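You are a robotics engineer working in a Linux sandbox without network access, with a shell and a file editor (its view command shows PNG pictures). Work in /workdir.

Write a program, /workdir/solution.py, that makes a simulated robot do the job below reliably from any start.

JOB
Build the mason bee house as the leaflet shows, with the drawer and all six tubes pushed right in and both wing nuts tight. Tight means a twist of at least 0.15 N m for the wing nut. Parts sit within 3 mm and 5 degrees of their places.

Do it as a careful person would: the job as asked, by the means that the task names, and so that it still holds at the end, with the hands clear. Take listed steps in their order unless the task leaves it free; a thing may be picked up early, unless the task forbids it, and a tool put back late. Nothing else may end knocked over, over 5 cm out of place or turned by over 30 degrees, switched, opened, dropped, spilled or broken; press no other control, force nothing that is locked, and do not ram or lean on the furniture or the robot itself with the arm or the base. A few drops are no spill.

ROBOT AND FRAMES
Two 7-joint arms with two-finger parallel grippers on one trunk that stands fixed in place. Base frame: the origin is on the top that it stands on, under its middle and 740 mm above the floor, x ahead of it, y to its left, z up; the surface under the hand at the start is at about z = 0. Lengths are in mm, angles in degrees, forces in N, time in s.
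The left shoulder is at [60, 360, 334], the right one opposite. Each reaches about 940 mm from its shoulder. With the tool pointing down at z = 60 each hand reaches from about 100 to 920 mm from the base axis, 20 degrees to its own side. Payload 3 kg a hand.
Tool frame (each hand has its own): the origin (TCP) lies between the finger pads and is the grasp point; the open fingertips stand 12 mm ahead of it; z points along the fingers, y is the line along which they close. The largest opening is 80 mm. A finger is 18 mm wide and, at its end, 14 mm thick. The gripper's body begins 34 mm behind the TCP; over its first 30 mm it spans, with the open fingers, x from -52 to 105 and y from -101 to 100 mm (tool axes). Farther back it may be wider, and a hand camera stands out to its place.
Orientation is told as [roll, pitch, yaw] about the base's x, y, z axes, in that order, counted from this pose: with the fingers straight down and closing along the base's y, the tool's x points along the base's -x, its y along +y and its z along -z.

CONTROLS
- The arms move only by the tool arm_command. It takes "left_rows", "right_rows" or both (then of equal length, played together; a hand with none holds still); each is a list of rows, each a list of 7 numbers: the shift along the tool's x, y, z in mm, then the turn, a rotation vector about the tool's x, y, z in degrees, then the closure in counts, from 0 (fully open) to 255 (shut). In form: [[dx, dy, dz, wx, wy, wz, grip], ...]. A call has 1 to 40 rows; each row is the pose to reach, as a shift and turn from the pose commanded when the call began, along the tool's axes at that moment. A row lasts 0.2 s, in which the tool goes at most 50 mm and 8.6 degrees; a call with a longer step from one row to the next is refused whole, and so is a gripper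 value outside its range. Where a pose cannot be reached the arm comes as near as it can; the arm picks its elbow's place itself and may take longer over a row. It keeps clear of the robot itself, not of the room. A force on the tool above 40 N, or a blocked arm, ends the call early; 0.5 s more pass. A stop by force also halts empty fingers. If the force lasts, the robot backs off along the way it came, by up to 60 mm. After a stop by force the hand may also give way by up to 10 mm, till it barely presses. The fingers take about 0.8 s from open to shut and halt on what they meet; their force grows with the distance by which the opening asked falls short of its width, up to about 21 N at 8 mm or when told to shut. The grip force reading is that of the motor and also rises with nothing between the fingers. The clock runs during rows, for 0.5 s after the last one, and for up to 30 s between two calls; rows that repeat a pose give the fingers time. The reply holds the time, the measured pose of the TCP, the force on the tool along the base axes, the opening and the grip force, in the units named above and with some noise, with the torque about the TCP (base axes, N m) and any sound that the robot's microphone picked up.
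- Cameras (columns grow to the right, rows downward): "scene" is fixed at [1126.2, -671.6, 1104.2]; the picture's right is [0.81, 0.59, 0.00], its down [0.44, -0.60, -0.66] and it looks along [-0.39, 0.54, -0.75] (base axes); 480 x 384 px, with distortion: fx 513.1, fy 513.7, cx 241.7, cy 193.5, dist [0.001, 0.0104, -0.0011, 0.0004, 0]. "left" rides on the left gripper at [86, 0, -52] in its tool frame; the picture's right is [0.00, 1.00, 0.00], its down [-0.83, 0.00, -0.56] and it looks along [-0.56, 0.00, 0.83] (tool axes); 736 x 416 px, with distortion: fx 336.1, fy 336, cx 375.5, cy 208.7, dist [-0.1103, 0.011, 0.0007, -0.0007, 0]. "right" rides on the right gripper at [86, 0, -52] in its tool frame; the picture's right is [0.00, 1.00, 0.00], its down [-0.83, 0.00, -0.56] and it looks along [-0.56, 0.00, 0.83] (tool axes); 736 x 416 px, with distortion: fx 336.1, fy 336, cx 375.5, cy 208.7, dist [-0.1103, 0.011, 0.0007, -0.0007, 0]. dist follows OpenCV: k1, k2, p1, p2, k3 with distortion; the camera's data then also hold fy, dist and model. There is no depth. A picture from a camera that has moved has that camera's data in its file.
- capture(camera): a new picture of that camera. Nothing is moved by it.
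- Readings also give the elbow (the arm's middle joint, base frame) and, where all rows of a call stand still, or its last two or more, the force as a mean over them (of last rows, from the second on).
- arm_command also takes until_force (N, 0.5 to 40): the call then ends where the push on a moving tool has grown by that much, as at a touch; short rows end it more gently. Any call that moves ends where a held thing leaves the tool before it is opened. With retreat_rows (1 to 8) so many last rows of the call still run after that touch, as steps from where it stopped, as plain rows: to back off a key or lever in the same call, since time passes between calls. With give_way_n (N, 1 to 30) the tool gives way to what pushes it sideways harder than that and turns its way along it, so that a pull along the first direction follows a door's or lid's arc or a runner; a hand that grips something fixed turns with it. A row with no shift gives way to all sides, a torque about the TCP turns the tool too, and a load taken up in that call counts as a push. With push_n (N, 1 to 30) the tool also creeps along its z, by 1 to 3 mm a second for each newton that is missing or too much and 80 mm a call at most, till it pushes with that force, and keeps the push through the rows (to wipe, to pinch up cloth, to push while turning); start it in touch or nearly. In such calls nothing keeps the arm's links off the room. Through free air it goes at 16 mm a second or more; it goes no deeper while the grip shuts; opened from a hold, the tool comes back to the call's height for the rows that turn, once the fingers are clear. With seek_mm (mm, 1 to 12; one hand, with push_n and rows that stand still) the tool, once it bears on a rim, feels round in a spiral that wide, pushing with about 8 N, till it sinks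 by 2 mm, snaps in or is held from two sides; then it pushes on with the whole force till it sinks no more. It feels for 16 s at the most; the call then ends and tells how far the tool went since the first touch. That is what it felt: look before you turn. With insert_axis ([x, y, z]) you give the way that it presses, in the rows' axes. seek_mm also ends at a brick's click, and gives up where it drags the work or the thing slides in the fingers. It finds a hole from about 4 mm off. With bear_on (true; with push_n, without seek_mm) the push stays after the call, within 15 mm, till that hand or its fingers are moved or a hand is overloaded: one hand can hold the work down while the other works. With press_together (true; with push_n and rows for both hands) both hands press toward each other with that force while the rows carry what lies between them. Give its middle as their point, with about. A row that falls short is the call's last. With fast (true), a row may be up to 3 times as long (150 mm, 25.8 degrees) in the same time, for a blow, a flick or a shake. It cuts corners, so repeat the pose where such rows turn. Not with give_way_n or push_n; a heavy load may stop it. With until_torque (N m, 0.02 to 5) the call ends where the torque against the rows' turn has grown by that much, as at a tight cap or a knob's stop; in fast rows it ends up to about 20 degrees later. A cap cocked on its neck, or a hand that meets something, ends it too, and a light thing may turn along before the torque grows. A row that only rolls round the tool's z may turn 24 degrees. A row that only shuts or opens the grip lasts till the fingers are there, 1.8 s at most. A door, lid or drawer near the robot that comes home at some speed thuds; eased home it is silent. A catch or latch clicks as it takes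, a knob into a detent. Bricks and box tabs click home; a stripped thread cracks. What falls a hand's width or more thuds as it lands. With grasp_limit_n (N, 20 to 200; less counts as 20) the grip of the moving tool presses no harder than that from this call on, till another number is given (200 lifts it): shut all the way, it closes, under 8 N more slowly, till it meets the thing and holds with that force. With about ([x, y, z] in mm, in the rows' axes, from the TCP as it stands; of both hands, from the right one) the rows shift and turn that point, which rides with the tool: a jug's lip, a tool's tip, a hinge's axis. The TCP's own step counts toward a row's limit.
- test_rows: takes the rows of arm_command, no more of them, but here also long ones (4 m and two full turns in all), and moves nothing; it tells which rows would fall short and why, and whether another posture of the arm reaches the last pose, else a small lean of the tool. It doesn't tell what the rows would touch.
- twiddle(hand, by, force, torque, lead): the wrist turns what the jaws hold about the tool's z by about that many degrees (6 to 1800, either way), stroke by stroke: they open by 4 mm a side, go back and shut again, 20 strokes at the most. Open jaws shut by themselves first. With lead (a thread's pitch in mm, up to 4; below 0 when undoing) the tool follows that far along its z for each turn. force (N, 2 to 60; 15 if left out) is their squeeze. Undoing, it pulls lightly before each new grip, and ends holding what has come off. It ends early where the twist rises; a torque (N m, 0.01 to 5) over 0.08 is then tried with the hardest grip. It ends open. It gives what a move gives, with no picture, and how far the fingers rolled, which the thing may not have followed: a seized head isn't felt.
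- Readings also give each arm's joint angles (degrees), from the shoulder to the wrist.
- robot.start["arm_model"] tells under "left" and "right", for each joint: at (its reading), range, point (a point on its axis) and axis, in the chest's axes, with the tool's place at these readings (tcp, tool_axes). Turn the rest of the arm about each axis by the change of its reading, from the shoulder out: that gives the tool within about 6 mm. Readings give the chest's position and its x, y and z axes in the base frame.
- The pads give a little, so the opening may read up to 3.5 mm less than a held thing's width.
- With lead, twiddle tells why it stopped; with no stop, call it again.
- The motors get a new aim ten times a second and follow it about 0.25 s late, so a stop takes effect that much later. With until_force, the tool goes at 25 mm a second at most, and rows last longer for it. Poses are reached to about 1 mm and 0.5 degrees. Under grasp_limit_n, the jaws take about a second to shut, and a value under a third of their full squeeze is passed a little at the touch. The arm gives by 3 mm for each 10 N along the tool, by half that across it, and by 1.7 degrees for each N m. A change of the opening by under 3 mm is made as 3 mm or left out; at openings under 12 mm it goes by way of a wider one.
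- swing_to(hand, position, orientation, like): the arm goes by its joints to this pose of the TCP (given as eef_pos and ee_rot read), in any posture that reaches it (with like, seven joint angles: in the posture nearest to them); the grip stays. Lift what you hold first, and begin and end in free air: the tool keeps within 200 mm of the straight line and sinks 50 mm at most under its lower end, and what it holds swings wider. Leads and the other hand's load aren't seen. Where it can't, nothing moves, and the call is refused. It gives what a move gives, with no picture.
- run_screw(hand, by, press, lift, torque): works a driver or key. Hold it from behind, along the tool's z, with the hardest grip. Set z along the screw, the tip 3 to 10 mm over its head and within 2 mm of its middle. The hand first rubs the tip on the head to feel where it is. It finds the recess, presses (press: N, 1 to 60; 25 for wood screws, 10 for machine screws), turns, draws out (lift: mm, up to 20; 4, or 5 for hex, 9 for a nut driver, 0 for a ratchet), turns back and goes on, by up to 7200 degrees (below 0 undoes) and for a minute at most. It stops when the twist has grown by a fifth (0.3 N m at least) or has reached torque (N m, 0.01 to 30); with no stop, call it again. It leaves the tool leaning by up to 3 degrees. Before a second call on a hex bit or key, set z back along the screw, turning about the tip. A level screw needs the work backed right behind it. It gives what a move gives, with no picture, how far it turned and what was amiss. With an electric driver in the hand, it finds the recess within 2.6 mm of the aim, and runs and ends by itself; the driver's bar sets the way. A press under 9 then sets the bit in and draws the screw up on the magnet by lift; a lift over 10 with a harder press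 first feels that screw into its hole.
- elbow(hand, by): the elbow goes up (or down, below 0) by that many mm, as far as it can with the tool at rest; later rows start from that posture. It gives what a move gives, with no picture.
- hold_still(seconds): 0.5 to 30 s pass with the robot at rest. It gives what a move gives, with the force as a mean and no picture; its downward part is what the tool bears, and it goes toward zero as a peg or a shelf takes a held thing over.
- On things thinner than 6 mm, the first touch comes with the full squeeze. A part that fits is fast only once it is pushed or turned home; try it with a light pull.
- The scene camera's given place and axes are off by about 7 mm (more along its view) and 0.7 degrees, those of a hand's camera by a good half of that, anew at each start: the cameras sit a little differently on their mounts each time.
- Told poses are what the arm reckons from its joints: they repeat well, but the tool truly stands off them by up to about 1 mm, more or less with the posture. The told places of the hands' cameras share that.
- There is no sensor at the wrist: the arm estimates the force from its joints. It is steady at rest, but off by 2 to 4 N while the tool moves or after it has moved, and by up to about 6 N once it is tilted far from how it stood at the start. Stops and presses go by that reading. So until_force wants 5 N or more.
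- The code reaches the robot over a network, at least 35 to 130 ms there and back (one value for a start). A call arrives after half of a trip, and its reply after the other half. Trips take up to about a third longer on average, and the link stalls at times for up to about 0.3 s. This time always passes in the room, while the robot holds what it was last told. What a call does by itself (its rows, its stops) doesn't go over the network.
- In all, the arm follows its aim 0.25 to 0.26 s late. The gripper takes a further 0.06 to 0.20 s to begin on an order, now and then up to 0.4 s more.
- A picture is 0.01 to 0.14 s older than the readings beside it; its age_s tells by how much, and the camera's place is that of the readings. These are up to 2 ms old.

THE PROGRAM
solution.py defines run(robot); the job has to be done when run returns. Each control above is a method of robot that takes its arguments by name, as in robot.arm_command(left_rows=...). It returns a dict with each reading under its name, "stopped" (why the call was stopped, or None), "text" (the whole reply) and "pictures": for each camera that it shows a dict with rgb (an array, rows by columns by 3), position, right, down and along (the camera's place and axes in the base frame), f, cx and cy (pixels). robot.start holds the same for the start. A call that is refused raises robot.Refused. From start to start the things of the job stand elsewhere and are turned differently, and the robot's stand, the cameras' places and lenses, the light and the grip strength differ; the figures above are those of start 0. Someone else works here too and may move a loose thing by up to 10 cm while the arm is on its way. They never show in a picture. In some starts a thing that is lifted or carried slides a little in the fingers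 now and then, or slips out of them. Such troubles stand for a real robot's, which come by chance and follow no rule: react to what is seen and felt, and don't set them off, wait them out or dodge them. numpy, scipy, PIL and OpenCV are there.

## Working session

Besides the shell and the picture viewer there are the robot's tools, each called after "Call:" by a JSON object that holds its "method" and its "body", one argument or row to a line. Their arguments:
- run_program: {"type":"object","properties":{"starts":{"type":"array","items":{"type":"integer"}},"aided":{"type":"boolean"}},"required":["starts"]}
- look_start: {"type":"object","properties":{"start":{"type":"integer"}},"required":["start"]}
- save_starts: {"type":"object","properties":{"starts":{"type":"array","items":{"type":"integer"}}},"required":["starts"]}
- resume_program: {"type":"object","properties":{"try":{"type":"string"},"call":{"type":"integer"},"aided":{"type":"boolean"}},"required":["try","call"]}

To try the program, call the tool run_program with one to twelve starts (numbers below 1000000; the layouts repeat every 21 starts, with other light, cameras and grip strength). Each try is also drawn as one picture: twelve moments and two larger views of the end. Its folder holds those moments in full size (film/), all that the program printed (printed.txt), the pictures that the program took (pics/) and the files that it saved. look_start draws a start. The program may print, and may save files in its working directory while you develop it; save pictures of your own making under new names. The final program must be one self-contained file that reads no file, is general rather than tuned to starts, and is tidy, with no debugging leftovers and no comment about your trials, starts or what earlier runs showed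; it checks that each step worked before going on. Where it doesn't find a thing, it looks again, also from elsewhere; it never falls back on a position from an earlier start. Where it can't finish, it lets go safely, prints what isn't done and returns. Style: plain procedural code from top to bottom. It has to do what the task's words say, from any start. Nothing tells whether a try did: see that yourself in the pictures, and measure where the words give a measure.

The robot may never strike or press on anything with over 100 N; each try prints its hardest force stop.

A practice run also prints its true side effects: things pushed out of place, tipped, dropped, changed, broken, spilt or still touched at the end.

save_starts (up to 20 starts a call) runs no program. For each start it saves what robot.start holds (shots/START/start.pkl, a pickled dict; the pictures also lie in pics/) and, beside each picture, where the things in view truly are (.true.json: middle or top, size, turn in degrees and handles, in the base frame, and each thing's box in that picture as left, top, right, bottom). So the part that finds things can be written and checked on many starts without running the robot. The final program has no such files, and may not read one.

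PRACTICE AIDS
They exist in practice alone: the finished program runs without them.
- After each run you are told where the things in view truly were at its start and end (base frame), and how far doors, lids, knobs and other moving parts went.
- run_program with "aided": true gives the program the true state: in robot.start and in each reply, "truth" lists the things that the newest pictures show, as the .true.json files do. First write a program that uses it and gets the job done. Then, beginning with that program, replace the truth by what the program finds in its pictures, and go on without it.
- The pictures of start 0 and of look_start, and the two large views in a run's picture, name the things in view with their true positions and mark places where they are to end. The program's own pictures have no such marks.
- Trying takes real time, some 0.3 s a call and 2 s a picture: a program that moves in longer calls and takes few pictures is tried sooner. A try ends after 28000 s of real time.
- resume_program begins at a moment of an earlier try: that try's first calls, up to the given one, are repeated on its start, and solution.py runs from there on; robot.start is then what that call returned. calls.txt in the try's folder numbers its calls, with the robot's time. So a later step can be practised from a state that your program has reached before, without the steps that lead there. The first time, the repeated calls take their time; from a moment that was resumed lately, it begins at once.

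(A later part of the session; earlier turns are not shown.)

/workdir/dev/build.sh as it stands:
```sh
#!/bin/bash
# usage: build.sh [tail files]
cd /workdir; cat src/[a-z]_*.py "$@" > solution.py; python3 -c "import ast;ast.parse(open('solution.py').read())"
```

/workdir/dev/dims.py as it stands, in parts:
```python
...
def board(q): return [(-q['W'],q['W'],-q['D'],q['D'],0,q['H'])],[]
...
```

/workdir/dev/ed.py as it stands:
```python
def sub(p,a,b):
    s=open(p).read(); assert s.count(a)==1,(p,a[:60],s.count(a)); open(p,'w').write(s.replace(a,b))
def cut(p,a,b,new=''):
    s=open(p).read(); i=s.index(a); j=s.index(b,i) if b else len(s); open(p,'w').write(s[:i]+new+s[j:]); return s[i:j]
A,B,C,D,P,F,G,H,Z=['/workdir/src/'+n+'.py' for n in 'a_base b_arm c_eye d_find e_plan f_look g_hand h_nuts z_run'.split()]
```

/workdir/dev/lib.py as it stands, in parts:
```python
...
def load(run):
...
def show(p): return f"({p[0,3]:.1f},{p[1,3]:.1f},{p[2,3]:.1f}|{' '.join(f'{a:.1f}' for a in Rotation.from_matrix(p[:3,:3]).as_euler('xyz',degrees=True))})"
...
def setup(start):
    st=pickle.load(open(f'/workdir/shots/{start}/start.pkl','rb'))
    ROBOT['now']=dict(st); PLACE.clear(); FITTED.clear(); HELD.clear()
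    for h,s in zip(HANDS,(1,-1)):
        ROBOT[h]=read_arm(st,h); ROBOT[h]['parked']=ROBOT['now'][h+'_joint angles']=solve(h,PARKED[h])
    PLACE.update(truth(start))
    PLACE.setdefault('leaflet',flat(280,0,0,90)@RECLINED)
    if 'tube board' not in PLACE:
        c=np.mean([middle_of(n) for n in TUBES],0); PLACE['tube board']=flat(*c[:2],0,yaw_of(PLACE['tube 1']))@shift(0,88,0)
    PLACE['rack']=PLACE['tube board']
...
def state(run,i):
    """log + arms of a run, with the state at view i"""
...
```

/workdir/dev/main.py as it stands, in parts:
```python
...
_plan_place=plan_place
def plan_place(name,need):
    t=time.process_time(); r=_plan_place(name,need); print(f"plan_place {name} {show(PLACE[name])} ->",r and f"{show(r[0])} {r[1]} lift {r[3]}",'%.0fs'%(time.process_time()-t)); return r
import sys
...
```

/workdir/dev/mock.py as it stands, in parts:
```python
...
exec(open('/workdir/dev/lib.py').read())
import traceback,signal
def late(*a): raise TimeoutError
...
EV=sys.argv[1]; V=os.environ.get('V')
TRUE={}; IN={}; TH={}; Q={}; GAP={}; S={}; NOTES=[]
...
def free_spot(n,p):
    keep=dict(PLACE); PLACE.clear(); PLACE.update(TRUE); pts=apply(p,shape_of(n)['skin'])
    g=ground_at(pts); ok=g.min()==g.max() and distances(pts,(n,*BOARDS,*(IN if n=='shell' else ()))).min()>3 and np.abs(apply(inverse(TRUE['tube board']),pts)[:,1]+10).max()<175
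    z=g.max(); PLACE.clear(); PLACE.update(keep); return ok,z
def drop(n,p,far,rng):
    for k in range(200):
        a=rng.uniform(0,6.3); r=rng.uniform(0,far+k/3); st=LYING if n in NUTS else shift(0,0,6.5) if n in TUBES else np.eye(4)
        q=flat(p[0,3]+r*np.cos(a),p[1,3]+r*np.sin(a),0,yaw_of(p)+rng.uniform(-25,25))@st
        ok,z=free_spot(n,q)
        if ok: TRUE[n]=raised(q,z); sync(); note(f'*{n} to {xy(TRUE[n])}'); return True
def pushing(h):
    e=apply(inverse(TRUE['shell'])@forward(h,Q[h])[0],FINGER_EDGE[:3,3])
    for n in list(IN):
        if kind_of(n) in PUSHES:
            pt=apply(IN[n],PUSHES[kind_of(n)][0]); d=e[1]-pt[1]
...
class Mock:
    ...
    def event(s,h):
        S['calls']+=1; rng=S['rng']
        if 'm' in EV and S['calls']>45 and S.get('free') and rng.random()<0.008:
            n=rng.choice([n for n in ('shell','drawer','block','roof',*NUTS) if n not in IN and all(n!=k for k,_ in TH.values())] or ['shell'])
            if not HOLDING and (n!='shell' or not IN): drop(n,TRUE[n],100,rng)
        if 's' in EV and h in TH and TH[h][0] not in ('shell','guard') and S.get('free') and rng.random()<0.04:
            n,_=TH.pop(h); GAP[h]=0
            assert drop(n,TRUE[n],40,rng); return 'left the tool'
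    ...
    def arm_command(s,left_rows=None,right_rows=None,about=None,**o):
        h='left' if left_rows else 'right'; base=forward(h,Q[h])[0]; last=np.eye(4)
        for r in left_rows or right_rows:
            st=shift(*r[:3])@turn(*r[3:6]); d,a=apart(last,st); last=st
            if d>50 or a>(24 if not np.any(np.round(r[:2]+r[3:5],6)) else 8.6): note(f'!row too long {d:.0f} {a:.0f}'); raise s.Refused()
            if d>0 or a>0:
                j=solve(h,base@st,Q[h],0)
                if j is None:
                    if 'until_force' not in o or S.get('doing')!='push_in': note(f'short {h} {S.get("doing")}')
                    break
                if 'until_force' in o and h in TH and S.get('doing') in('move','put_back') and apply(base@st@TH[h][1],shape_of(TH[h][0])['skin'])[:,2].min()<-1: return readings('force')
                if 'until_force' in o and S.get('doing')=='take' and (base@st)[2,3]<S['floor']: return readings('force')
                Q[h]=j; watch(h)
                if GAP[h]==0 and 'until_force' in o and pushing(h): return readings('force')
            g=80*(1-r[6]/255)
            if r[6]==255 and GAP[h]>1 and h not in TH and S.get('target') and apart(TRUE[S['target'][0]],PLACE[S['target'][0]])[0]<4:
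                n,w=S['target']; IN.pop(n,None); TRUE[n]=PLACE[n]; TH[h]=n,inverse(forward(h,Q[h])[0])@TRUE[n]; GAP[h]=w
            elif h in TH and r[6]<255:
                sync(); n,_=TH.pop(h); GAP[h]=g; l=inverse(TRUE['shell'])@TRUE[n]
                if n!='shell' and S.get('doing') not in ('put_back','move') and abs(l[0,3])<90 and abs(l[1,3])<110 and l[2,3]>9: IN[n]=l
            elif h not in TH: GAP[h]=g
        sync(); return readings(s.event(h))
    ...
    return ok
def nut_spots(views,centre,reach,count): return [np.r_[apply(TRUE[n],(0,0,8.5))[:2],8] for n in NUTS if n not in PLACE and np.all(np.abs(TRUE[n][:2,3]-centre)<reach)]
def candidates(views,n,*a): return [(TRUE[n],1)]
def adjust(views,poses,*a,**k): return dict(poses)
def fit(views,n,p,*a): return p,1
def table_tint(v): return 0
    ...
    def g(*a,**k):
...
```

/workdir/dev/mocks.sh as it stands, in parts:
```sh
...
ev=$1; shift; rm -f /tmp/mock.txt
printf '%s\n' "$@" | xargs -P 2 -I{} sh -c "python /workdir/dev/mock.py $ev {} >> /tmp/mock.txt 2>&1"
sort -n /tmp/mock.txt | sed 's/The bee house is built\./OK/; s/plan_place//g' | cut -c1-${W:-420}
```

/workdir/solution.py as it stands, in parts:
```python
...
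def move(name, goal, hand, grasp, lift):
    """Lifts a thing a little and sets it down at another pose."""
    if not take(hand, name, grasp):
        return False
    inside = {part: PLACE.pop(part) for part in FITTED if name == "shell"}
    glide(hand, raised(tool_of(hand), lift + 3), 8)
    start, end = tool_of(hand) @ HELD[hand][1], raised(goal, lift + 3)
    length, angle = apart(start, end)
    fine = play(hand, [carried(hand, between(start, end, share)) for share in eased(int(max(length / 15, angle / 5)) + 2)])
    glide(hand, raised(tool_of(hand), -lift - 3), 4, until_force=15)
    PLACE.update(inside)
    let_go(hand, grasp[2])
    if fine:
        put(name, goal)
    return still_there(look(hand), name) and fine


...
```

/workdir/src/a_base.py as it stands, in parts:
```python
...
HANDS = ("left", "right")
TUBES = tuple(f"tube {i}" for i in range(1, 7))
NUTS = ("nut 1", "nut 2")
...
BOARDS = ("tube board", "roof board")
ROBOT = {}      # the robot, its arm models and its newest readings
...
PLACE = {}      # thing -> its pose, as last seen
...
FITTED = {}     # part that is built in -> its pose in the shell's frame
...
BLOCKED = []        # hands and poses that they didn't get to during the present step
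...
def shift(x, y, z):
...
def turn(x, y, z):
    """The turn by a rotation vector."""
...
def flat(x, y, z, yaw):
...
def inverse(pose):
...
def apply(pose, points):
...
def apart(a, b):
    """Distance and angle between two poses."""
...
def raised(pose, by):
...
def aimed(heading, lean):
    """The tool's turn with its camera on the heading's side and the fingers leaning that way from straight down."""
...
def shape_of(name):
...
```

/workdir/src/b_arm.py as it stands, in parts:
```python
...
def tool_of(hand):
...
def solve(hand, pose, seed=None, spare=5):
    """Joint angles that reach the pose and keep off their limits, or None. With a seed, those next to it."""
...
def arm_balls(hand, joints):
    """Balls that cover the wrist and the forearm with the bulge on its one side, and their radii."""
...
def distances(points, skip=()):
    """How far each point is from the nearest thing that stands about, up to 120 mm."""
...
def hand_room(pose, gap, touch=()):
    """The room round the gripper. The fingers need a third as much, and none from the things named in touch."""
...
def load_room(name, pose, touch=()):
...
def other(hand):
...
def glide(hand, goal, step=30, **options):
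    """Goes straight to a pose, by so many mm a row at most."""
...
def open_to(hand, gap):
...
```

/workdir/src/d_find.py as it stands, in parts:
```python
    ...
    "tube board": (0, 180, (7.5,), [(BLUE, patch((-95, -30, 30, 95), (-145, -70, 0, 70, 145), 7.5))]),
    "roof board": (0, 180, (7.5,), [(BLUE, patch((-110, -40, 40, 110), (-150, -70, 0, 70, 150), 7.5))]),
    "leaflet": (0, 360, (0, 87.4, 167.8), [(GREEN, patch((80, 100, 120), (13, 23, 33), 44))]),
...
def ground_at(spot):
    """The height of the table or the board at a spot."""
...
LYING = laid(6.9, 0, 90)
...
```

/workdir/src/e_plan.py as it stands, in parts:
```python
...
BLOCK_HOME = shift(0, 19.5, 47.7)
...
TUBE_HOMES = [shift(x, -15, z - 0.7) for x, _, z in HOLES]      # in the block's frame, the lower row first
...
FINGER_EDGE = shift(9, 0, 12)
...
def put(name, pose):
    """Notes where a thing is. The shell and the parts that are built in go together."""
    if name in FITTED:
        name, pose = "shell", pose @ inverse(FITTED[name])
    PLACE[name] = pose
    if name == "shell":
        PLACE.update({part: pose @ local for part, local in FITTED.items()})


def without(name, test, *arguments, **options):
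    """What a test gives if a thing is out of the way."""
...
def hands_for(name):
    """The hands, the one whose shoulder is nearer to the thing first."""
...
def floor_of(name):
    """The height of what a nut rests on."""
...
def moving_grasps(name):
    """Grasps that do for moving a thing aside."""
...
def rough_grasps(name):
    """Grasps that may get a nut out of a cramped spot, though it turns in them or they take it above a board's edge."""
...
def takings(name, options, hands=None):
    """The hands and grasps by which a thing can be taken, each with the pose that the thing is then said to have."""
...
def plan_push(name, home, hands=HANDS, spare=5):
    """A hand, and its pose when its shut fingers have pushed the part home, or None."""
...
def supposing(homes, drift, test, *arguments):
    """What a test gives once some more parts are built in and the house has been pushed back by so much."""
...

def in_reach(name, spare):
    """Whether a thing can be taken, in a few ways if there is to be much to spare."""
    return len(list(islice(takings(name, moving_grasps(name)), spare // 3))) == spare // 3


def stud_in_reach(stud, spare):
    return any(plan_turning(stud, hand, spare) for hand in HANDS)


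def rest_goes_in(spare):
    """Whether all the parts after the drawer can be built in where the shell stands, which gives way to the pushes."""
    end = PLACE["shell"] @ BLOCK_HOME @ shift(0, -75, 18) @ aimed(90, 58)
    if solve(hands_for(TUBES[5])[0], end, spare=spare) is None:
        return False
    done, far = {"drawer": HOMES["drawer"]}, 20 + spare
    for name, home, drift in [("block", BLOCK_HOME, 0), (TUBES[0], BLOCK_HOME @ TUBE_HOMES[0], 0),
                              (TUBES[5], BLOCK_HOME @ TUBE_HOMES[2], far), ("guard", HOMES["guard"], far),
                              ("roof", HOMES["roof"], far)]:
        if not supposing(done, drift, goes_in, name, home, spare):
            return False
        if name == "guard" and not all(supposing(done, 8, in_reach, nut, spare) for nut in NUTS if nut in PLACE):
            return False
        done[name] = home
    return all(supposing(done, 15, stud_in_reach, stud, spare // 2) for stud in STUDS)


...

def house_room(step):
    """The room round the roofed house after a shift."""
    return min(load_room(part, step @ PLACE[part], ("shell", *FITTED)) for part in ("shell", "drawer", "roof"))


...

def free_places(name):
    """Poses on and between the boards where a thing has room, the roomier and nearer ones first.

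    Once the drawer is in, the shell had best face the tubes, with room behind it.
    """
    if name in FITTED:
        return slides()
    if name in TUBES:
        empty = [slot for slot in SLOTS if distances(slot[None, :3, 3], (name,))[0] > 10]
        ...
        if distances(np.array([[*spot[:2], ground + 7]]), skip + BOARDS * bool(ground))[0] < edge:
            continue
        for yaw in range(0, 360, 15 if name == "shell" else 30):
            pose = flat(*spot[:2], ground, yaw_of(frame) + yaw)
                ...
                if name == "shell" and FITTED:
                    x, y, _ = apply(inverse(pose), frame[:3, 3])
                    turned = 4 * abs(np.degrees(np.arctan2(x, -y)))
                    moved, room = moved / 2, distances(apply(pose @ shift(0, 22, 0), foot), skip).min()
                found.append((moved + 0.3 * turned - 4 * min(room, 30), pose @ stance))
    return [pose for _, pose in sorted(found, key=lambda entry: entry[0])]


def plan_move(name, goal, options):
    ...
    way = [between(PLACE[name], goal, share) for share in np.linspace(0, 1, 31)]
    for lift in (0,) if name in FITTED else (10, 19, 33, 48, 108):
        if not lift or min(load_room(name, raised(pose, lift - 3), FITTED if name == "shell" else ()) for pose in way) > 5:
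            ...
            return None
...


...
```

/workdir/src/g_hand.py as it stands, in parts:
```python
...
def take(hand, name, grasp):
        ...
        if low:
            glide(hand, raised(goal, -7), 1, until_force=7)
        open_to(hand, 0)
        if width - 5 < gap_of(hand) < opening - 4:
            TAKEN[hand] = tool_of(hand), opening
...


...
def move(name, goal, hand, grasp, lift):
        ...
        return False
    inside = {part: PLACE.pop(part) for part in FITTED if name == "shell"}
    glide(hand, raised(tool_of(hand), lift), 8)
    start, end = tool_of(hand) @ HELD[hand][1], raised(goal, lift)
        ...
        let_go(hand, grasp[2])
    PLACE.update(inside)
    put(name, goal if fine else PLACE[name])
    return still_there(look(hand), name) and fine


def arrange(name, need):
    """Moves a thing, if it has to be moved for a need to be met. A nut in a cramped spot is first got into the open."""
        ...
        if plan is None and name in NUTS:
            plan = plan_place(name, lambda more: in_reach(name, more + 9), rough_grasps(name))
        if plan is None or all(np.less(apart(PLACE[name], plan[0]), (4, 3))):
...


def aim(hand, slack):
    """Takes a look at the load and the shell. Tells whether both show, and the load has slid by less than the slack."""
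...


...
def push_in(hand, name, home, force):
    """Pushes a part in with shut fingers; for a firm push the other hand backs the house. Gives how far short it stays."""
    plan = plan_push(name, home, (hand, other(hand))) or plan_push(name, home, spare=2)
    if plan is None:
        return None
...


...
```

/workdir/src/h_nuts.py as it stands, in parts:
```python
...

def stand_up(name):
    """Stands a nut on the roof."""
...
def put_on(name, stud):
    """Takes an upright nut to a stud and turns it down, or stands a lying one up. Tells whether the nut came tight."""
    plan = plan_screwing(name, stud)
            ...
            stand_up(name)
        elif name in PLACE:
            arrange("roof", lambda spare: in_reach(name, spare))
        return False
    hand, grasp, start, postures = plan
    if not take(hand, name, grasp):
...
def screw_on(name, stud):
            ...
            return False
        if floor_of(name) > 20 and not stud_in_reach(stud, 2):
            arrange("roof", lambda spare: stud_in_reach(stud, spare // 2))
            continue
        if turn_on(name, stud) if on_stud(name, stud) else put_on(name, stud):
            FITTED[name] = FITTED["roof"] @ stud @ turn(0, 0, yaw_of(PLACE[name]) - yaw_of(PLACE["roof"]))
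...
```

```bash
cd /workdir && cat > /tmp/e2.py <<'EOF'
exec(open('/workdir/dev/ed.py').read())
sub(G,'''    inside = {part: PLACE.pop(part) for part in FITTED if name == "shell"}
''','')
sub(G,'''    PLACE.update(inside)
    put(name, goal if fine else PLACE[name])
''','''    if fine:
        put(name, goal)
''')
sub(G,'''            glide(hand, raised(goal, -7), 1, until_force=7)
''','''            glide(hand, raised(goal, -7), 1, until_force=7)
            glide(hand, raised(tool_of(hand), 0.5))
''')
sub(G,'''            return True
        open_to(hand, opening)
''','''            return True
        open_to(hand, opening)
        if name in NUTS:
            BLOCKED.append((hand, goal))
''')
M='/workdir/dev/mock.py'
sub(M,'def nut_spots(views,centre,reach,count):','def nut_spots(views,centre,reach,count,margin):')
sub(M,'def fit(views,n,p,*a):','def fit(views,n,p,*a,**k):')
sub(M,"n,w=S['target']; IN.pop(n,None); TRUE[n]=PLACE[n];","n,w=S['target']; n='shell' if n=='roof' and n in FITTED else n; IN.pop(n,None); TRUE[n]=PLACE[n];")
sub(M,"st=LYING if n in NUTS else","st=(turn(0,0,rng.uniform(0,360))@(LYING if rng.random()<0.6 else np.eye(4))) if n in NUTS else")
sub(M,"        if 's' in EV and h in TH","        if 'n' in EV and h in TH and TH[h][0] in NUTS and S.get('free') and rng.random()<0.25 and S.setdefault('nd',0)<3:\n            S['nd']+=1; n,_=TH.pop(h); GAP[h]=0\n            assert drop(n,TRUE['shell'],230,rng); return 'left the tool'\n        if 's' in EV and h in TH")
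sub(M,"[:,1]+10).max()<175","[:,1]+10-(50 if n in NUTS else 0)).max()<(215 if n in NUTS else 175)")
sub('/workdir/dev/main.py','''def plan_place(name,need):
    t=time.process_time(); r=_plan_place(name,need);''','''def plan_place(name,need,*a):
    t=time.process_time(); r=_plan_place(name,need,*a);''')
EOF
python /tmp/e2.py; sed -n 150,200p dev/mock.py; cat dev/mocks.sh
cat > dev/o_cover.py <<'EOF'
exec(open('/workdir/dev/lib.py').read())
run=sys.argv[1]; L=load(run); i=[k for k,l in enumerate(L) if 'roof' in l['fitted']][0]; state(run,i)
for h in HANDS: ROBOT['now'][h+'_joint angles']=ROBOT[h]['parked']
for n in NUTS: PLACE.pop(n,None)
rng=np.random.default_rng(0); n='nut 1'; t0=time.time()
for x in range(700,190,-22):
    row=''
    for y in range(520,-521,-22):
        p=flat(x+rng.uniform(-5,5),y+rng.uniform(-5,5),0,rng.uniform(0,360))@(LYING if rng.random()<0.6 else np.eye(4))
        pts=apply(p,shape_of(n)['skin']); g=ground_at(pts); PLACE.pop(n,None)
        if distances(pts+(0,0,g.max()),BOARDS).min()<0.5: row+='#'; continue
        if g.min()!=g.max(): row+='+'; continue
        PLACE[n]=raised(p,g.max())
        row+='.' if any(takings(n,moving_grasps(n))) else 'r' if any(takings(n,rough_grasps(n))) else 'X'
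    print(x,' '.join(row),flush=True)
print(time.time()-t0)
EOF
(OMP_NUM_THREADS=1 timeout 500 python dev/o_cover.py 042_start140 > /tmp/c1.txt &  OMP_NUM_THREADS=1 timeout 500 python dev/o_cover.py 042_start138 > /tmp/c2.txt; wait); cat /tmp/c1.txt /tmp/c2.txt
```

```text
        if name=='plan_place': note(f"{txt}{r and xy(r[0])}{'%.0fs'%t if t>8 else ''}")
        elif name in FAILS and (r is None or isinstance(r,(bool,np.bool_)) and not r):
            note(f"{txt} failed"+(f" in {old['doing']}" if name=='travel' else ''))
            if name=='travel' and V:
                h,g_=a; j=solve(h,g_,spare=2); print('  FROM',show(tool_of(h)),np.round(joints_of(h)),'%.0f'%way_room(h,joints_of(h)),'TO',show(g_),j is not None and (np.round(j),'%.0f'%way_room(h,j)))
                pickle.dump((dict(PLACE),dict(FITTED),dict(HELD),ROBOT['now'],h,g_),open('/tmp/travel.pkl','wb'))
        elif V: print('     ',S['calls'],txt)
        return r
    globals()[name]=g
FAILS=('travel','take','move','line_up','enter','push_in','set_on','turn_down','check_house','find_again','arrange','build_in','seat')
for n in FAILS+('plan_place','put_back','steady','stand_up','back_up','release','let_go','front_view','views_round','overviews'): 
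    if n!='let_go': tag(n)
def trial(start):
    for t in (TRUE,IN,TH,S,NOTES): t.clear()
    rng=np.random.default_rng(start); setup(start%21); TRUE.update(PLACE); TRUE['stand']=TRUE['guard']
    if start>20:
        for n in ('shell','drawer','block',*NUTS):
            if n in TRUE: TRUE[n]=flat(*TRUE[n][:2,3]+rng.normal(0,0.7,2),0,rng.normal(0,0.5))@shift(*-TRUE[n][:2,3],0)@TRUE[n]
    if 'nut 2' not in TRUE: TRUE['nut 2']=(flat(356.5,-99.9,0,141)@LYING if start%21==1 else flat(520,-100,8,30)@LYING)
    st=pickle.load(open(f'/workdir/shots/{start%21}/start.pkl','rb'))
    S.update(calls=0,looks=0,strokes=0,rng=rng,snug=rng.choice(TUBES))
    for h in HANDS: Q[h]=np.array(st[h+'_joint angles']); GAP[h]=80
    m=Mock(); m.start={**st,**readings()}; t=time.process_time()
    _s=survey
    def sv():
        r=_s(); tb=[TRUE[n] for n in TUBES]
        for n in TUBES: TRUE[n]=min(tb,key=lambda p:apart(p,PLACE[n])[0])
        return r
    globals()['survey']=sv
    out=sys.stdout; import io; buf=io.StringIO()
    try:
        if not V: sys.stdout=buf
        signal.alarm(300)
        run(m)
    except Exception: NOTES.insert(0,' '.join(traceback.format_exc()[-900:].replace('^','').replace('~','').split())[-330:])
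    finally: sys.stdout=out; globals()['survey']=_s
    print(f"{start}/{start%21} {buf.getvalue().strip()[:24]} c{S['calls']} {time.process_time()-t:.0f}s end{xy(TRUE['shell'])} | "+'; '.join(NOTES[:14]),flush=True)
    if len(FITTED)<12: pickle.dump((dict(PLACE),dict(FITTED),dict(TRUE)),open(f'/tmp/fail{start}.pkl','wb'))
for s in sys.argv[2:]: trial(int(s))
#!/bin/bash
# usage: mocks.sh EVENTS start...
ev=$1; shift; rm -f /tmp/mock.txt
printf '%s\n' "$@" | xargs -P 2 -I{} sh -c "python /workdir/dev/mock.py $ev {} >> /tmp/mock.txt 2>&1"
sort -n /tmp/mock.txt | sed 's/The bee house is built\./OK/; s/plan_place//g' | cut -c1-${W:-420}
700 . . . . + . + + + + + + + + + + . . . . . . . . . . . + + + + + + + + + + . . . . . . . . . . .
678 . . . . + . . . . . . . . . . + . . . . . . . . . . r + # # # # # # # # + + . . . . . . . . . .
656 . . . . # # . . . . . . . . . + . . . . . . . . . . r + # # . # . # # # . + . . . . . . . . . .
634 . . . . # # # . . . . . . . . + r . . . . . r . . . + + . . . . . . . . + + . . . . . . . . . .
612 . . . . + . . . . . . . . . . + . r X X X X X X X X + + r # # # # . # # + + . . . . . . . . . .
590 . . . . + . . . . . . . . . . + r X X # # # # # # # X # # # # # # # # # # r . . . . . . . . . .
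568 . . . . + # . . . . . . . . . + . X # # # # # # # # # + r r r . . . . . + . . . . . . . . . . .
546 . . . . # # # . . . . . . . . + . X # # # # # # # # # + r . . . . . . . + + . . . . . . . . . .
524 . . . . + . . . . . . . . . . + . X # # # # # # # # # + r . . . . . . . + . . . . . . . . . . .
502 . . . . + . . . . . . . . . . + . # # # # # # # # # X + r . . . . . . . + . . . . . . . . . . .
480 . . . . + . . . . . . . . . + + r X # # # # # # # # # + r . . . . . . . + + . . . . . . . . . .
458 . . . . + . . . . . . . . . . + r X # # # # # # # # # + r . . . . . . . + + . . . . . . . . . .
436 . . . . + . . . . . . . . . . + . X # # # # # # # # + + r . . . . . . . + . . . . . . . . . . .
414 . . . . + . . . . . . . . . . + r X X X # X X # # X X + . . . . . . . . + . . . . . . . . . . .
392 . . . . + + + + + + + + + + + + . r r r X X X X X X r + + + + + + + + + + + . . . . . . . . . .
370 . . . . . . r + + . + . + + + . . . r X X X X X r r r + r . . . . . . . . . . . . . . . . . . .
348 . . . . . . . . . . . . . . . . . . . r r r r r r r . . . . . . . . . . . . . . . . . . . . . .
326 . . . . . . . . . . . . . . . . r X X X X X X X X X . r r . . . . . . . . . . . . . . . . . . .
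304 . . . . . . . . . . . . . . . . r r r X X X X X X . r r . . . r . . . . . . . . . . . . . . . .
282 . . . . . . . . . . . . . . # # # # # # # # # # # # # # # # # # # # . . . . . . . . . . . . . .
260 . . . . r r r r r . r r . r # # # # # # # # # # # # # # # # # # # # r r . . r . r r r r r . . .
238 . . r r r r r r r r r r r r # # # # # # # # # # # # # # # # # # # # # r . . . r . r r r r r r .
216 r r r r r r r r r r r r r r # # # # # # # # # # # # # # # # # # # # # X r r r r r r r r r r r .
194 r r r r r r r r r r r r X X # X # X # X X # # # X X # # # # # X # # X X X X X r r r r r r r r r
256.0877466201782
700 . . . . . . . . . . . . . . . . . . . . . . . . . . . + + + + + + + + + + . . . . . . . . . . .
678 . . . . . + r r . . + + + . + . . . . . . . . . . . r + # # # # # # # # + + . . . . . . . . . .
656 . . . . + + + + + + + + + + + + . . . . . . . . . . r + # # . # . # # # . + . . . . . . . . . .
634 . . . . + . . . . . . . . . . + r . . . . . r . . . + + . . . . . . . . + + . . . . . . . . . .
612 . . . . + # # . . . . . . . . + r r X X X r X X r r + + . # # # # . # # + + . . . . . . . . . .
590 . . . . # # # . . . . . . . . + r X X X # X # # X X r # # # # # # # # # # . . . . . . . . . . .
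568 . . . . + + . . . . . . . . . + X # # # # # # # # # X + r . r . . . . . + . . . . . . . . . . .
546 . . . . + + . . . . . . . . . + X # # # # # # # # X X r . . . . . . . . + + . . . . . . . . . .
524 . . . . # # . . . . . . . . . + X # # # # # # # # # + + . . . . . . . . + . . . . . . . . . . .
502 . . . . + # # . . . . . . . . + X # # # # # # # # # X + . . . . . . . . + . . . . . . . . . . .
480 . . . . + . . . . . . . . . . + X # # # # # # # # # X + . . . . . . . . + + . . . . . . . . . .
458 . . . . + . . . . . . . . . . + X # # # # # # # # X + + . . . . . . . . + + . . . . . . . . . .
436 . . . . + . . . . . . . . . . + X # # # # # # # # # + + . . . . . . . . + . . . . . . . . . . .
414 . . . . + . . . . . . . . . . + X # # X # # # # # X X + . . . . . . . . + . . . . . . . . . . .
392 . . . . + . . . . . . . . . . + r X X X X X X X X X . + + + + + + + + + + + . . . . . . . . . .
370 . . . . + . . . . . . . . . . + r r r r X X X r r r r + . . . . . . . . . . . . . . . . . . . .
348 . . . . + + + + + + + + + + + + r . . . . . r r r . . . . . . . . . . . . . . . . . . . . . . .
326 . . . . . . + . . + . . . + r . . . . r . . . . . . . . . . . . . . . . . . . . . . . . . . . .
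304 . . . . . . . . . . . . . . r . . . r X X X r X . . r r . . . . . . . . . . . . . . . . . . . .
282 . . . . . . . . . . . . . . . . r r # # r . . . r . . . . . r . . . . . . . . . . . . . . . . .
260 . . . . r r r . . . . . . . . # # # # # # # # # # # # # # # # # # # # . . . r . . . . . r . . .
238 . . r r r r r r r r . r . . r # # # # # # # # # # # # # # # # # # # # . . . . . . . r r r r r .
216 r r r r r r r r r r r r r r r # # # # # # # # # # # # # # # # # # # # # r r r r r r r r r r r .
194 r r r r r r r r r r r r r X X # # # # # # # # # # # # # # # # # # # # # r r r r r r r r r r r r
221.14556336402893
```

```bash
cd /workdir && cat > /tmp/e3.py <<'EOF'
exec(open('/workdir/dev/ed.py').read())
sub(H,'''        elif name in PLACE:
            arrange("roof", lambda spare: in_reach(name, spare))
''','''        elif name in PLACE:
            before = apart(PLACE["shell"], PLACE[name])[0]
            arrange("roof", lambda spare: apart(PLACE["shell"], PLACE[name])[0] > before + 5 * spare)
''')
sub(H,'''    """Takes an upright nut to a stud and turns it down, or stands a lying one up. Tells whether the nut came tight."""''','''    """Takes an upright nut to a stud and turns it down. Tells whether it came tight.

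    A lying nut is only stood up, and from one that can't be got at the house is slid away.
    """''')
EOF
python /tmp/e3.py; W=700 timeout 570 dev/mocks.sh n 21 22 23 24 25 26 27 28 29 30
```

```text
21/0 OK c869 88s end(484,38,2) | (nut 1)(515,-174,128); (shell)(552,9,-105); (shell)(552,-8,-0); (nut 1)(515,-174,38); (nut 2)(413,-174,115); *nut 2 to (505,-185,-123); travel(right) failed in stand_up; (nut 2)(498,-208,-123); *nut 2 to (558,-106,-127); travel(right) failed in stand_up; (nut 2)None; arrange(nut 2) failed; (roof)(484,32,2); (nut 2)None
22/1 OK c760 62s end(569,62,-13) | (nut 1)None; (nut 1)(493,-107,81); (shell)(565,43,-15); (nut 1)(493,-107,21); (nut 2)(408,-107,111); *nut 2 to (382,-42,-110); travel(right) failed in stand_up
23/2 Not done: tube 1, tube 2 c160 186s end(481,-67,94) | (shell)None176s; arrange(shell) failed; push_in(right,tube 1) failed; seat(right,tube 1) failed
24/3 OK c991 107s end(577,78,0) | (shell)(480,59,-0)10s; (nut 1)(511,-125,140); (nut 2)(409,-125,128); *nut 1 to (367,9,-167); travel(right) failed in stand_up; (nut 1)None; arrange(nut 1) failed; (roof)(529,73,0); (nut 1)(426,-193,-167)17s; *nut 1 to (466,266,-137); travel(right) failed in stand_up; *nut 2 to (424,37,84); travel(left) failed in set_on; set_on(left) failed
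25/4 OK c984 81s end(498,92,0) | (shell)(536,43,-0); (nut 2)(447,-124,-154); *nut 1 to (655,48,-69); travel(right) failed in set_on; set_on(right) failed; (nut 1)None; arrange(nut 1) failed; (roof)(498,86,0); (nut 1)(668,-5,-69); (nut 2)(447,-124,-124); *nut 2 to (332,1,142); travel(right) failed in stand_up; (nut 2)None; (nut 2)(413,-90,-158)
26/5 OK c860 64s end(531,63,-0) | (shell)(514,59,-105); (shell)(531,42,-0); *nut 1 to (385,-28,41); travel(right) failed in set_on; set_on(right) failed; (nut 1)None; (nut 1)(374,-22,41); (nut 1)(374,-22,-19); *nut 2 to (484,267,-172); travel(right) failed in stand_up
27/6 Not done: tube 1, tube 2 c177 201s end(498,-98,98) | (nut 1)(506,-240,2); (shell)None190s; arrange(shell) failed; push_in(right,tube 1) failed; seat(right,tube 1) failed
28/7 OK c999 117s end(513,-37,15) | (nut 1)None; (nut 1)(501,-207,122); (nut 1)(501,-224,122); (shell)(471,-58,15); (nut 1)(501,-224,62); (nut 2)(416,-241,131); *nut 1 to (663,33,41); travel(right) failed in stand_up; *nut 1 to (320,-82,132); travel(left) failed in stand_up; (nut 1)None; arrange(nut 1) failed; (roof)(515,-43,15); (nut 1)None
29/8 OK c855 64s end(513,-20,2) | (shell)(514,-40,-0); *nut 1 to (664,-97,125); travel(right) failed in stand_up; (nut 1)(663,-122,125); *nut 2 to (393,78,97); travel(right) failed in stand_up; (nut 2)None; (nut 2)(391,133,97); (nut 2)(391,133,157); refused
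30/9 Not done: tube 3, tube 4 c265 19s end(476,-20,76) | (nut 1)(515,-173,-19); (nut 2)(464,-190,-61); push_in(right,tube 3) failed; seat(right,tube 3) failed
```

```bash
cd /workdir && cat > dev/o_why.py <<'EOF'
exec(open('/workdir/dev/lib.py').read())
for s in map(int,sys.argv[1:]):
    setup(s%21); P_,F_,T_=pickle.load(open(f'/tmp/fail{s}.pkl','rb')); PLACE.clear(); PLACE.update(T_); FITTED.update(F_)
    print(s,{n:show(PLACE[n]) for n in ('shell','tube board','roof board',*NUTS)},list(FITTED))
    for n in NUTS: print(n,without('shell',lambda:len(list(takings(n,moving_grasps(n))))),without('shell',lambda:len(list(takings(n,rough_grasps(n))))))
    n=[t for t in TUBES if t not in FITTED][0]; home=BLOCK_HOME@TUBE_HOMES[TUBES.index(n)]
    for h in HANDS:
      for lean in (58,65):
        end=PLACE['shell']@home@shift(0,-60,0)@aimed(90,lean)@inverse(FINGER_EDGE); q=solve(h,end,spare=2)
        if q is not None:
            b,r=arm_balls(h,q); print(h,lean,np.round(q),np.round(np.minimum(distances(b),b[:,2])-r),hand_room(end,0,(n,)))
EOF
python dev/o_why.py 23 27 30
```

```text
23 {'shell': '(481.4,-67.0,0.0|0.0 0.0 94.0)', 'tube board': '(545.0,-325.0,0.0|0.0 0.0 90.0)', 'roof board': '(545.0,160.0,0.0|0.0 0.0 90.0)', 'nut 1': '(479.1,-240.2,15.0|90.0 -0.0 92.7)', 'nut 2': '(378.2,-236.8,7.0|90.0 -0.0 116.7)'} ['drawer', 'block']
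nut 1 46 324
nut 2 0 135
right 58 [ 22.  62.   0.  65.  16. 109.  15.] [60. 68. 65. 58. 42. 42. 42. 42. 42. 42. 42. 67. 67.] 0.0
right 65 [ 21.  70.   1.  52.  17. 120.  17.] [65. 68. 65. 58. 42. 42. 42. 42. 42. 42. 42. 67. 67.] 3.4698379850741503
27 {'shell': '(498.1,-97.7,0.0|0.0 0.0 98.5)', 'tube board': '(545.0,-325.0,0.0|0.0 0.0 90.0)', 'roof board': '(540.0,169.0,0.0|0.0 0.0 83.0)', 'nut 1': '(505.7,-239.9,15.0|90.0 0.0 2.4)', 'nut 2': '(376.9,-254.3,7.0|90.0 -0.0 137.2)'} ['drawer', 'block']
nut 1 15 128
nut 2 0 91
right 58 [ 20.  66.   1.  58.  11. 113.  11.] [60. 68. 65. 58. 42. 42. 42. 42. 42. 42. 42. 67. 67.] 0.0
right 65 [ 20.  78.   1.  38.  12. 128.  13.] [65. 68. 65. 58. 42. 42. 42. 42. 42. 42. 42. 67. 67.] 3.4698379850744914
30 {'shell': '(476.4,-19.6,0.0|0.0 0.0 76.3)', 'tube board': '(545.0,-275.0,0.0|0.0 0.0 90.0)', 'roof board': '(545.0,210.0,0.0|0.0 0.0 90.0)', 'nut 1': '(514.8,-172.9,15.0|90.0 -0.0 -18.8)', 'nut 2': '(463.9,-189.9,15.0|90.0 -0.0 -60.7)'} ['drawer', 'block', 'tube 1', 'tube 2']
nut 1 39 295
nut 2 57 437
right 58 [ 24.  63.   2.  64.  31. 102.  31.] [60. 68. 65. 58. 42. 42. 42. 42. 42. 42. 42. 67. 67.] 0.0
right 65 [ 22.  70.   2.  54.  34. 111.  33.] [65. 68. 65. 58. 42. 42. 42. 42. 42. 42. 42. 67. 67.] 3.46983798507398
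```

```bash
cd /workdir && cat > /tmp/e4.py <<'EOF'
exec(open('/workdir/dev/ed.py').read())
cut(P,'def in_reach','def stud_in_reach','''def in_reach(name, ways, grips=moving_grasps):
    """Whether a thing can be taken in so many ways."""
    return len(list(islice(takings(name, grips(name)), ways))) == ways


''')
sub(P,'''        if name == "guard" and not all(supposing(done, 8, in_reach, nut, spare) for nut in NUTS if nut in PLACE):''',
'''        if name == "guard" and not all(supposing(done, 8, in_reach, nut, spare // 4 * 2, rough_grasps)
                                       for nut in NUTS if nut in PLACE):''')
sub(G,'lambda more: in_reach(name, more + 9)','lambda more: in_reach(name, more // 2 + 3)')
sub(G,'lambda spare: in_reach(name, spare))','lambda spare: in_reach(name, spare // 3))')
EOF
python /tmp/e4.py; V=1 python dev/mock.py n 30 | tail -n 22 | cut -c1-200
```

```text
      255 front_view(right)
      255 check_house(right)
    255 push_in(right,tube 3) failed
      256 travel(right)
      258 front_view(right)
      258 check_house(right)
    258 push_in(right,tube 3) failed
      259 travel(right)
      261 front_view(right)
      261 check_house(right)
    261 push_in(right,tube 3) failed
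      262 travel(right)
      264 front_view(right)
      264 check_house(right)
    264 seat(right,tube 3) failed
      264 release(left)
      264 put_back(left)
      264 release(right)
      264 put_back(right)
      265 travel(right)
Not done: tube 3, tube 4, tube 5, tube 6, guard, roof, nut 1, nut 2
30/9  c265 18s end(476,-20,76) | plan_place(nut 1)(515,-173,-19); plan_place(nut 2)(464,-190,-61); push_in(right,tube 3) failed; seat(right,tube 3) failed
```

```bash
cd /workdir && cat > /tmp/e5.py <<'EOF'
exec(open('/workdir/dev/ed.py').read())
cut(P,'def house_room','def free_places','''def too_heavy(name):
    """Whether a thing is part of the house, and that has become too heavy to be lifted."""
    return "block" in FITTED and name in ("shell", *FITTED)


def house_room(step):
    """The room round the house after a shift."""
    return min(load_room(part, step @ PLACE[part], ("shell", *FITTED)) for part in ("shell", *FITTED))


def slides(name):
    """The poses of a part of the house to which the whole can be slid, short of the table's edge, the nearer ones first."""
    least, found = np.clip(house_room(np.eye(4)) - 1, 0.5, 6), []
    for way in range(0, 360, 20):
        for twist in (0, 0.25, -0.25, 1, -1):
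            for length in range(12, 160, 12):
                goal = shift(*apply(turn(0, 0, way), (length, 0, 0))) @ PLACE[name] @ turn(0, 0, twist * length)
                if (abs(twist * length) > 60 or (inverse(PLACE["tube board"]) @ goal)[1, 3] < -50
                        or house_room(goal @ inverse(PLACE[name])) < least):
                    break
                found.append((length * (1 + abs(twist)), goal))
    return [goal for _, goal in sorted(found, key=lambda entry: entry[0])]


''')
sub(P,'''    if name in FITTED:
        return slides()
''','''    if too_heavy(name):
        return slides(name)
''')
sub(P,'for lift in (0,) if name in FITTED else','for lift in (0,) if too_heavy(name) else')
sub(P,'''                    x, y, _ = apply(inverse(pose), frame[:3, 3])
                    turned = 4 * abs(np.degrees(np.arctan2(x, -y)))
                    moved, room = moved / 2, distances(apply(pose @ shift(0, 22, 0), foot), skip).min()
''','''                    moved, turned = moved / 2, 4 * averted(pose)
                    room = distances(apply(pose @ shift(0, 22, 0), foot), skip).min()
''')
sub(P,'''def rest_goes_in(spare):''','''def averted(pose):
    """By how much the shell's front is turned away from the tubes' board."""
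    x, y, _ = apply(inverse(pose), PLACE["tube board"][:3, 3])
    return abs(np.degrees(np.arctan2(x, -y)))


def rest_goes_in(spare):''')
sub(P,'''    if solve(hands_for(TUBES[5])[0], end, spare=spare) is None:''','''    if spare > 3 and averted(PLACE["shell"]) > 50 or solve(hands_for(TUBES[5])[0], end, spare=spare) is None:''')
sub(G,'''    plan = plan_push(name, home, (hand, other(hand))) or plan_push(name, home, spare=2)
''','''    FITTED[name] = inverse(PLACE["shell"]) @ PLACE[name]
    arrange("shell", lambda spare: plan_push(name, home, spare=max(spare - 4, 2)))
    del FITTED[name]
    plan = plan_push(name, home, (hand, other(hand))) or plan_push(name, home, spare=2)
''')
EOF
python /tmp/e5.py; W=600 timeout 579 dev/mocks.sh n 23 27 30 31 32 33 34 35 36 37
```

```text
23/2 OK c938 141s end(527,-86,13) | (shell)(485,-108,15); (nut 1)(464,-257,33); (nut 2)None; (nut 2)(413,-257,177); (nut 2)(413,-308,147); *nut 1 to (345,-176,64); travel(right) failed in stand_up; (nut 1)None; (nut 1)(413,-359,64)58s; *nut 1 to (475,79,135); travel(right) failed in stand_up; (nut 1)(464,83,135); refused; *nut 2 to (355,-13,-28)
27/6 OK c900 72s end(535,-84,15) | (nut 1)(506,-240,2); (shell)(492,-107,15); (nut 2)None; (nut 2)(404,-257,137); (nut 2)(421,-291,137); *nut 2 to (551,58,17); travel(right) failed in stand_up; short right put_back; (nut 2)(557,83,17); *nut 2 to (370,-86,129); travel(left) failed in stand_up; (nut 2)None; arrange(nut 2) failed; (roof)(536,-90,15)
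30/9 Not done: nut 2 c1201 122s end(406,-38,41) | (nut 1)(515,-173,-19); (nut 2)(464,-190,-61); (shell)(484,-57,15); (nut 1)(532,-190,-19); (nut 2)(464,-190,-31); *nut 1 to (560,55,-23); travel(right) failed in stand_up; (nut 1)None; arrange(nut 1) failed; (roof)(436,-61,17); (nut 1)(583,48,-23); *nut 1 to (557,61,83); travel(left) failed in stand_up; (nut 1)(549,48,83)
31/10 Not done: nut 2 c998 119s end(428,-55,40) | (nut 1)None; (nut 1)(515,-173,8); (shell)(484,-57,15); (nut 2)(430,-207,-39); *nut 2 to (542,64,170); travel(right) failed in stand_up; (nut 2)None; arrange(nut 2) failed; (roof)(436,-62,13); (nut 2)(549,99,170); *nut 2 to (598,-29,26); travel(left) failed in stand_up; (nut 2)(600,-37,56); (roof)(427,-70,16)16s
32/11 OK c770 43s end(568,28,-2) | (drawer)(640,273,-90); (shell)(531,59,105); (shell)(531,42,-0); *nut 2 to (467,169,-145); travel(right) failed in set_on; set_on(right) failed; (nut 2)None; arrange(nut 2) failed; (roof)(568,22,-2); (nut 2)(425,148,-145)
33/12 OK c933 99s end(542,79,2) | (nut 1)None; (nut 1)(646,-22,148)38s; (nut 1)None; (nut 1)(646,-22,148); arrange(nut 1) failed; (shell)(480,59,105); (shell)(497,42,-0); (nut 1)(646,-22,118); (nut 2)(442,-107,-63); *nut 1 to (465,274,33); travel(right) failed in stand_up; *nut 1 to (403,261,151); travel(left) failed in set_on; set_on(left) failed
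34/13 OK c948 92s end(542,94,-2) | (nut 1)(510,-107,32); (shell)(530,43,-0); (nut 2)(425,-107,-170); *nut 1 to (479,-116,110); travel(right) failed in stand_up; (nut 1)(476,-124,50); *nut 1 to (349,43,-40); travel(right) failed in stand_up; (nut 1)None; arrange(nut 1) failed; (roof)(579,58,-2); refused; *nut 2 to (688,19,106); travel(right) failed in set_on
35/14 OK c949 79s end(550,62,-0) | (shell)(485,60,105); (shell)(502,43,-0); (nut 1)(464,-107,-44); *nut 1 to (378,-19,147); travel(right) failed in stand_up; (nut 1)None; (nut 1)(430,-124,-153)12s; *nut 1 to (375,41,-122); travel(right) failed in stand_up; (nut 1)None; arrange(nut 1) failed; (roof)(550,56,-0); *nut 1 to (605,226,-83); travel(left) failed in stand_up
36/15 OK c1068 85s end(591,-69,3) | (shell)(463,-58,90); (shell)(463,-58,15); (nut 2)None; (nut 2)(408,-207,164); (nut 2)(408,-241,134); travel(right) failed in stand_up; *nut 1 to (311,-0,-10); travel(right) failed in stand_up; (nut 1)None; arrange(nut 1) failed; (roof)(507,-45,15); (nut 1)None; arrange(nut 1) failed; (roof)(555,-45,15)
37/16 OK c769 61s end(494,-5,-0) | (nut 1)None; (nut 1)(510,-190,55); (nut 1)(510,-190,25); (shell)(530,-57,-0); *nut 1 to (632,-110,-84); travel(right) failed in set_on; set_on(right) failed; (nut 1)None; arrange(nut 1) failed; (roof)(494,-11,-0); (nut 1)(646,-105,-84)
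```

```bash
cd /workdir && sed -i "s/'; '.join(NOTES\[:14\])/'; '.join(n for n in NOTES[:45] if not re.search('failed in (stand|set)|^set_on|^arrange|refused',n))/; s/^import traceback,signal/import traceback,signal,re/" dev/mock.py && W=900 timeout 579 dev/mocks.sh n 30 31
```

```text
30/9 Not done: nut 2 c1201 121s end(406,-38,41) | (nut 1)(515,-173,-19); (nut 2)(464,-190,-61); (shell)(484,-57,15); (nut 1)(532,-190,-19); (nut 2)(464,-190,-31); *nut 1 to (560,55,-23); (nut 1)None; (roof)(436,-61,17); (nut 1)(583,48,-23); *nut 1 to (557,61,83); (nut 1)(549,48,83); *nut 1 to (511,-237,91); (nut 1)(515,-241,91); (roof)(399,-30,17); (roof)(398,-42,29)21s; (roof)(410,-42,41); find_again(nut 2) failed
31/10 Not done: nut 2 c998 122s end(428,-55,40) | (nut 1)None; (nut 1)(515,-173,8); (shell)(484,-57,15); (nut 2)(430,-207,-39); *nut 2 to (542,64,170); (nut 2)None; (roof)(436,-62,13); (nut 2)(549,99,170); *nut 2 to (598,-29,26); (nut 2)(600,-37,56); (roof)(427,-70,16)17s; (roof)(421,-80,16); (roof)(432,-59,40)21s; find_again(nut 2) failed
```

```bash
cd /workdir && V=1 python dev/mock.py n 31 > /tmp/v.txt; grep -v "travel(\(left\|right\))$" /tmp/v.txt | awk '/roof\)\(427/{f=1} f' | head -n 60 | cut -c1-170
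```

```text
    777 plan_place(roof)(427,-70,16)16s
      785 take(right,roof)
      792 move(roof,right)
      792 arrange(roof)
      799 views_round()
      799 find_again(nut 2)
    799 plan_place(roof)(421,-80,16)
      807 take(right,roof)
      814 move(roof,right)
      814 arrange(roof)
      821 views_round()
      821 find_again(nut 2)
    821 plan_place(roof)(432,-59,40)22s
      829 take(right,roof)
      836 move(roof,right)
      836 arrange(roof)
      843 views_round()
      847 views_round()
      888 overviews()
      892 views_round()
      902 views_round()
      906 views_round()
      917 views_round()
      921 views_round()
      934 views_round()
      938 views_round()
      948 views_round()
      952 views_round()
      994 overviews()
      998 views_round()
    998 find_again(nut 2) failed
      998 release(left)
      998 put_back(left)
      998 release(right)
      998 put_back(right)
Not done: nut 2
31/10  c998 122s end(428,-55,40) | plan_place(nut 1)None; plan_place(nut 1)(515,-173,8); plan_place(shell)(484,-57,15); plan_place(nut 2)(430,-207,-39); *nut 2 to (542,64
```

```bash
cd /workdir && cat > /tmp/e6.py <<'EOF'
exec(open('/workdir/dev/ed.py').read())
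sub(G,'''    FITTED[name] = inverse(PLACE["shell"]) @ PLACE[name]
    arrange("shell", lambda spare: plan_push(name, home, spare=max(spare - 4, 2)))
    del FITTED[name]
''','''    arrange_house(name, lambda spare: plan_push(name, home, spare=max(spare - 4, 2)))
''')
sub(G,'''def aim(hand, slack):''','''def arrange_house(rider, need):
    """Arranges the house, together with a part that is in or on it but not yet home."""
    FITTED[rider] = inverse(PLACE["shell"]) @ PLACE[rider]
    arrange("roof" if "roof" in FITTED else "shell", need)
    del FITTED[rider]


def aim(hand, slack):''')
sub(H,'''        if floor_of(name) > 20 and not stud_in_reach(stud, 2):
            arrange("roof", lambda spare: stud_in_reach(stud, spare // 2))
            continue
''','''        if floor_of(name) > 20:
            arrange_house(name, lambda spare: without(name, stud_in_reach, stud, max(spare - 4, 2)))
''')
sub(H,'''            before = apart(PLACE["shell"], PLACE[name])[0]
            arrange("roof", lambda spare: apart(PLACE["shell"], PLACE[name])[0] > before + 5 * spare)
''','''            slide_away(name, stud)
''')
sub(H,'''def stand_up(name):''','''def slide_away(name, stud):
    """Slides the house away from a nut, if it can be to where a stud stays in reach."""
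    before = apart(PLACE["shell"], PLACE[name])[0]
    arrange("roof", lambda spare: apart(PLACE["shell"], PLACE[name])[0] > before + 5 * spare
            and (spare < 4 or stud_in_reach(stud, 2)))


def stand_up(name):''')
EOF
python /tmp/e6.py; dev/build.sh dev/hooks.py dev/main.py; python dev/smoke.py 2>&1 | tail -n 3; W=700 timeout 500 dev/mocks.sh n 30 31 38 39 40 41
```

```text
short_of_home(drawer) = 0.1 c0
short_of_home(tube 1) = -0.7 c0
[np.float64(0.07897818562042147), np.float64(-0.7499999999999716)]
30/9 OK c1082 94s end(398,-24,17) | (nut 1)(515,-173,-19); (nut 2)(464,-190,-61); (shell)(484,-57,15); (nut 1)(532,-190,-19); (nut 2)(464,-190,-31); *nut 1 to (560,55,-23); (nut 1)None; (roof)(436,-61,17); (nut 1)(583,48,-23); *nut 1 to (557,61,83); (nut 1)(549,48,83); *nut 1 to (511,-237,91); (nut 1)(515,-241,91); (roof)(399,-30,17)
31/10 OK c971 75s end(435,-56,13) | (nut 1)None; (nut 1)(515,-173,8); (shell)(484,-57,15); (nut 2)(430,-207,-39); *nut 2 to (542,64,170); (nut 2)None; (roof)(436,-62,13); (nut 2)(549,99,170); *nut 2 to (598,-29,26); (nut 2)(600,-37,56); *nut 2 to (458,-263,-135); (nut 2)(464,-275,-135); short right release
38/17 OK c926 64s end(536,58,2) | (shell)(519,59,-105); (shell)(536,42,-0); (nut 1)(498,-107,38); *nut 1 to (372,144,41); (nut 1)(413,233,71); *nut 1 to (315,104,113); *nut 2 to (527,225,87); (nut 2)(532,233,147)
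39/18 Not done: block, tube 1, c83 267s end(416,-21,43) | (block)None; (shell)None19s; (block)None; (shell)None100s; (shell)None143s; build_in(block) failed
40/19 OK c747 53s end(480,-37,13) | (shell)(485,-40,75); (shell)(485,-57,15); (nut 2)(447,-224,27); *nut 2 to (670,55,-29); travel(right) failed in steady
41/20 OK c918 84s end(530,-38,0) | (nut 2)None9s; (nut 2)(425,-190,26); (nut 2)(425,-190,-4); (shell)(530,-58,-0); (nut 1)(510,-241,135); *nut 1 to (462,-236,-19); *nut 2 to (477,-220,36); *nut 2 to (662,-153,91); (nut 2)(680,-122,121); travel(right) failed in steady
```

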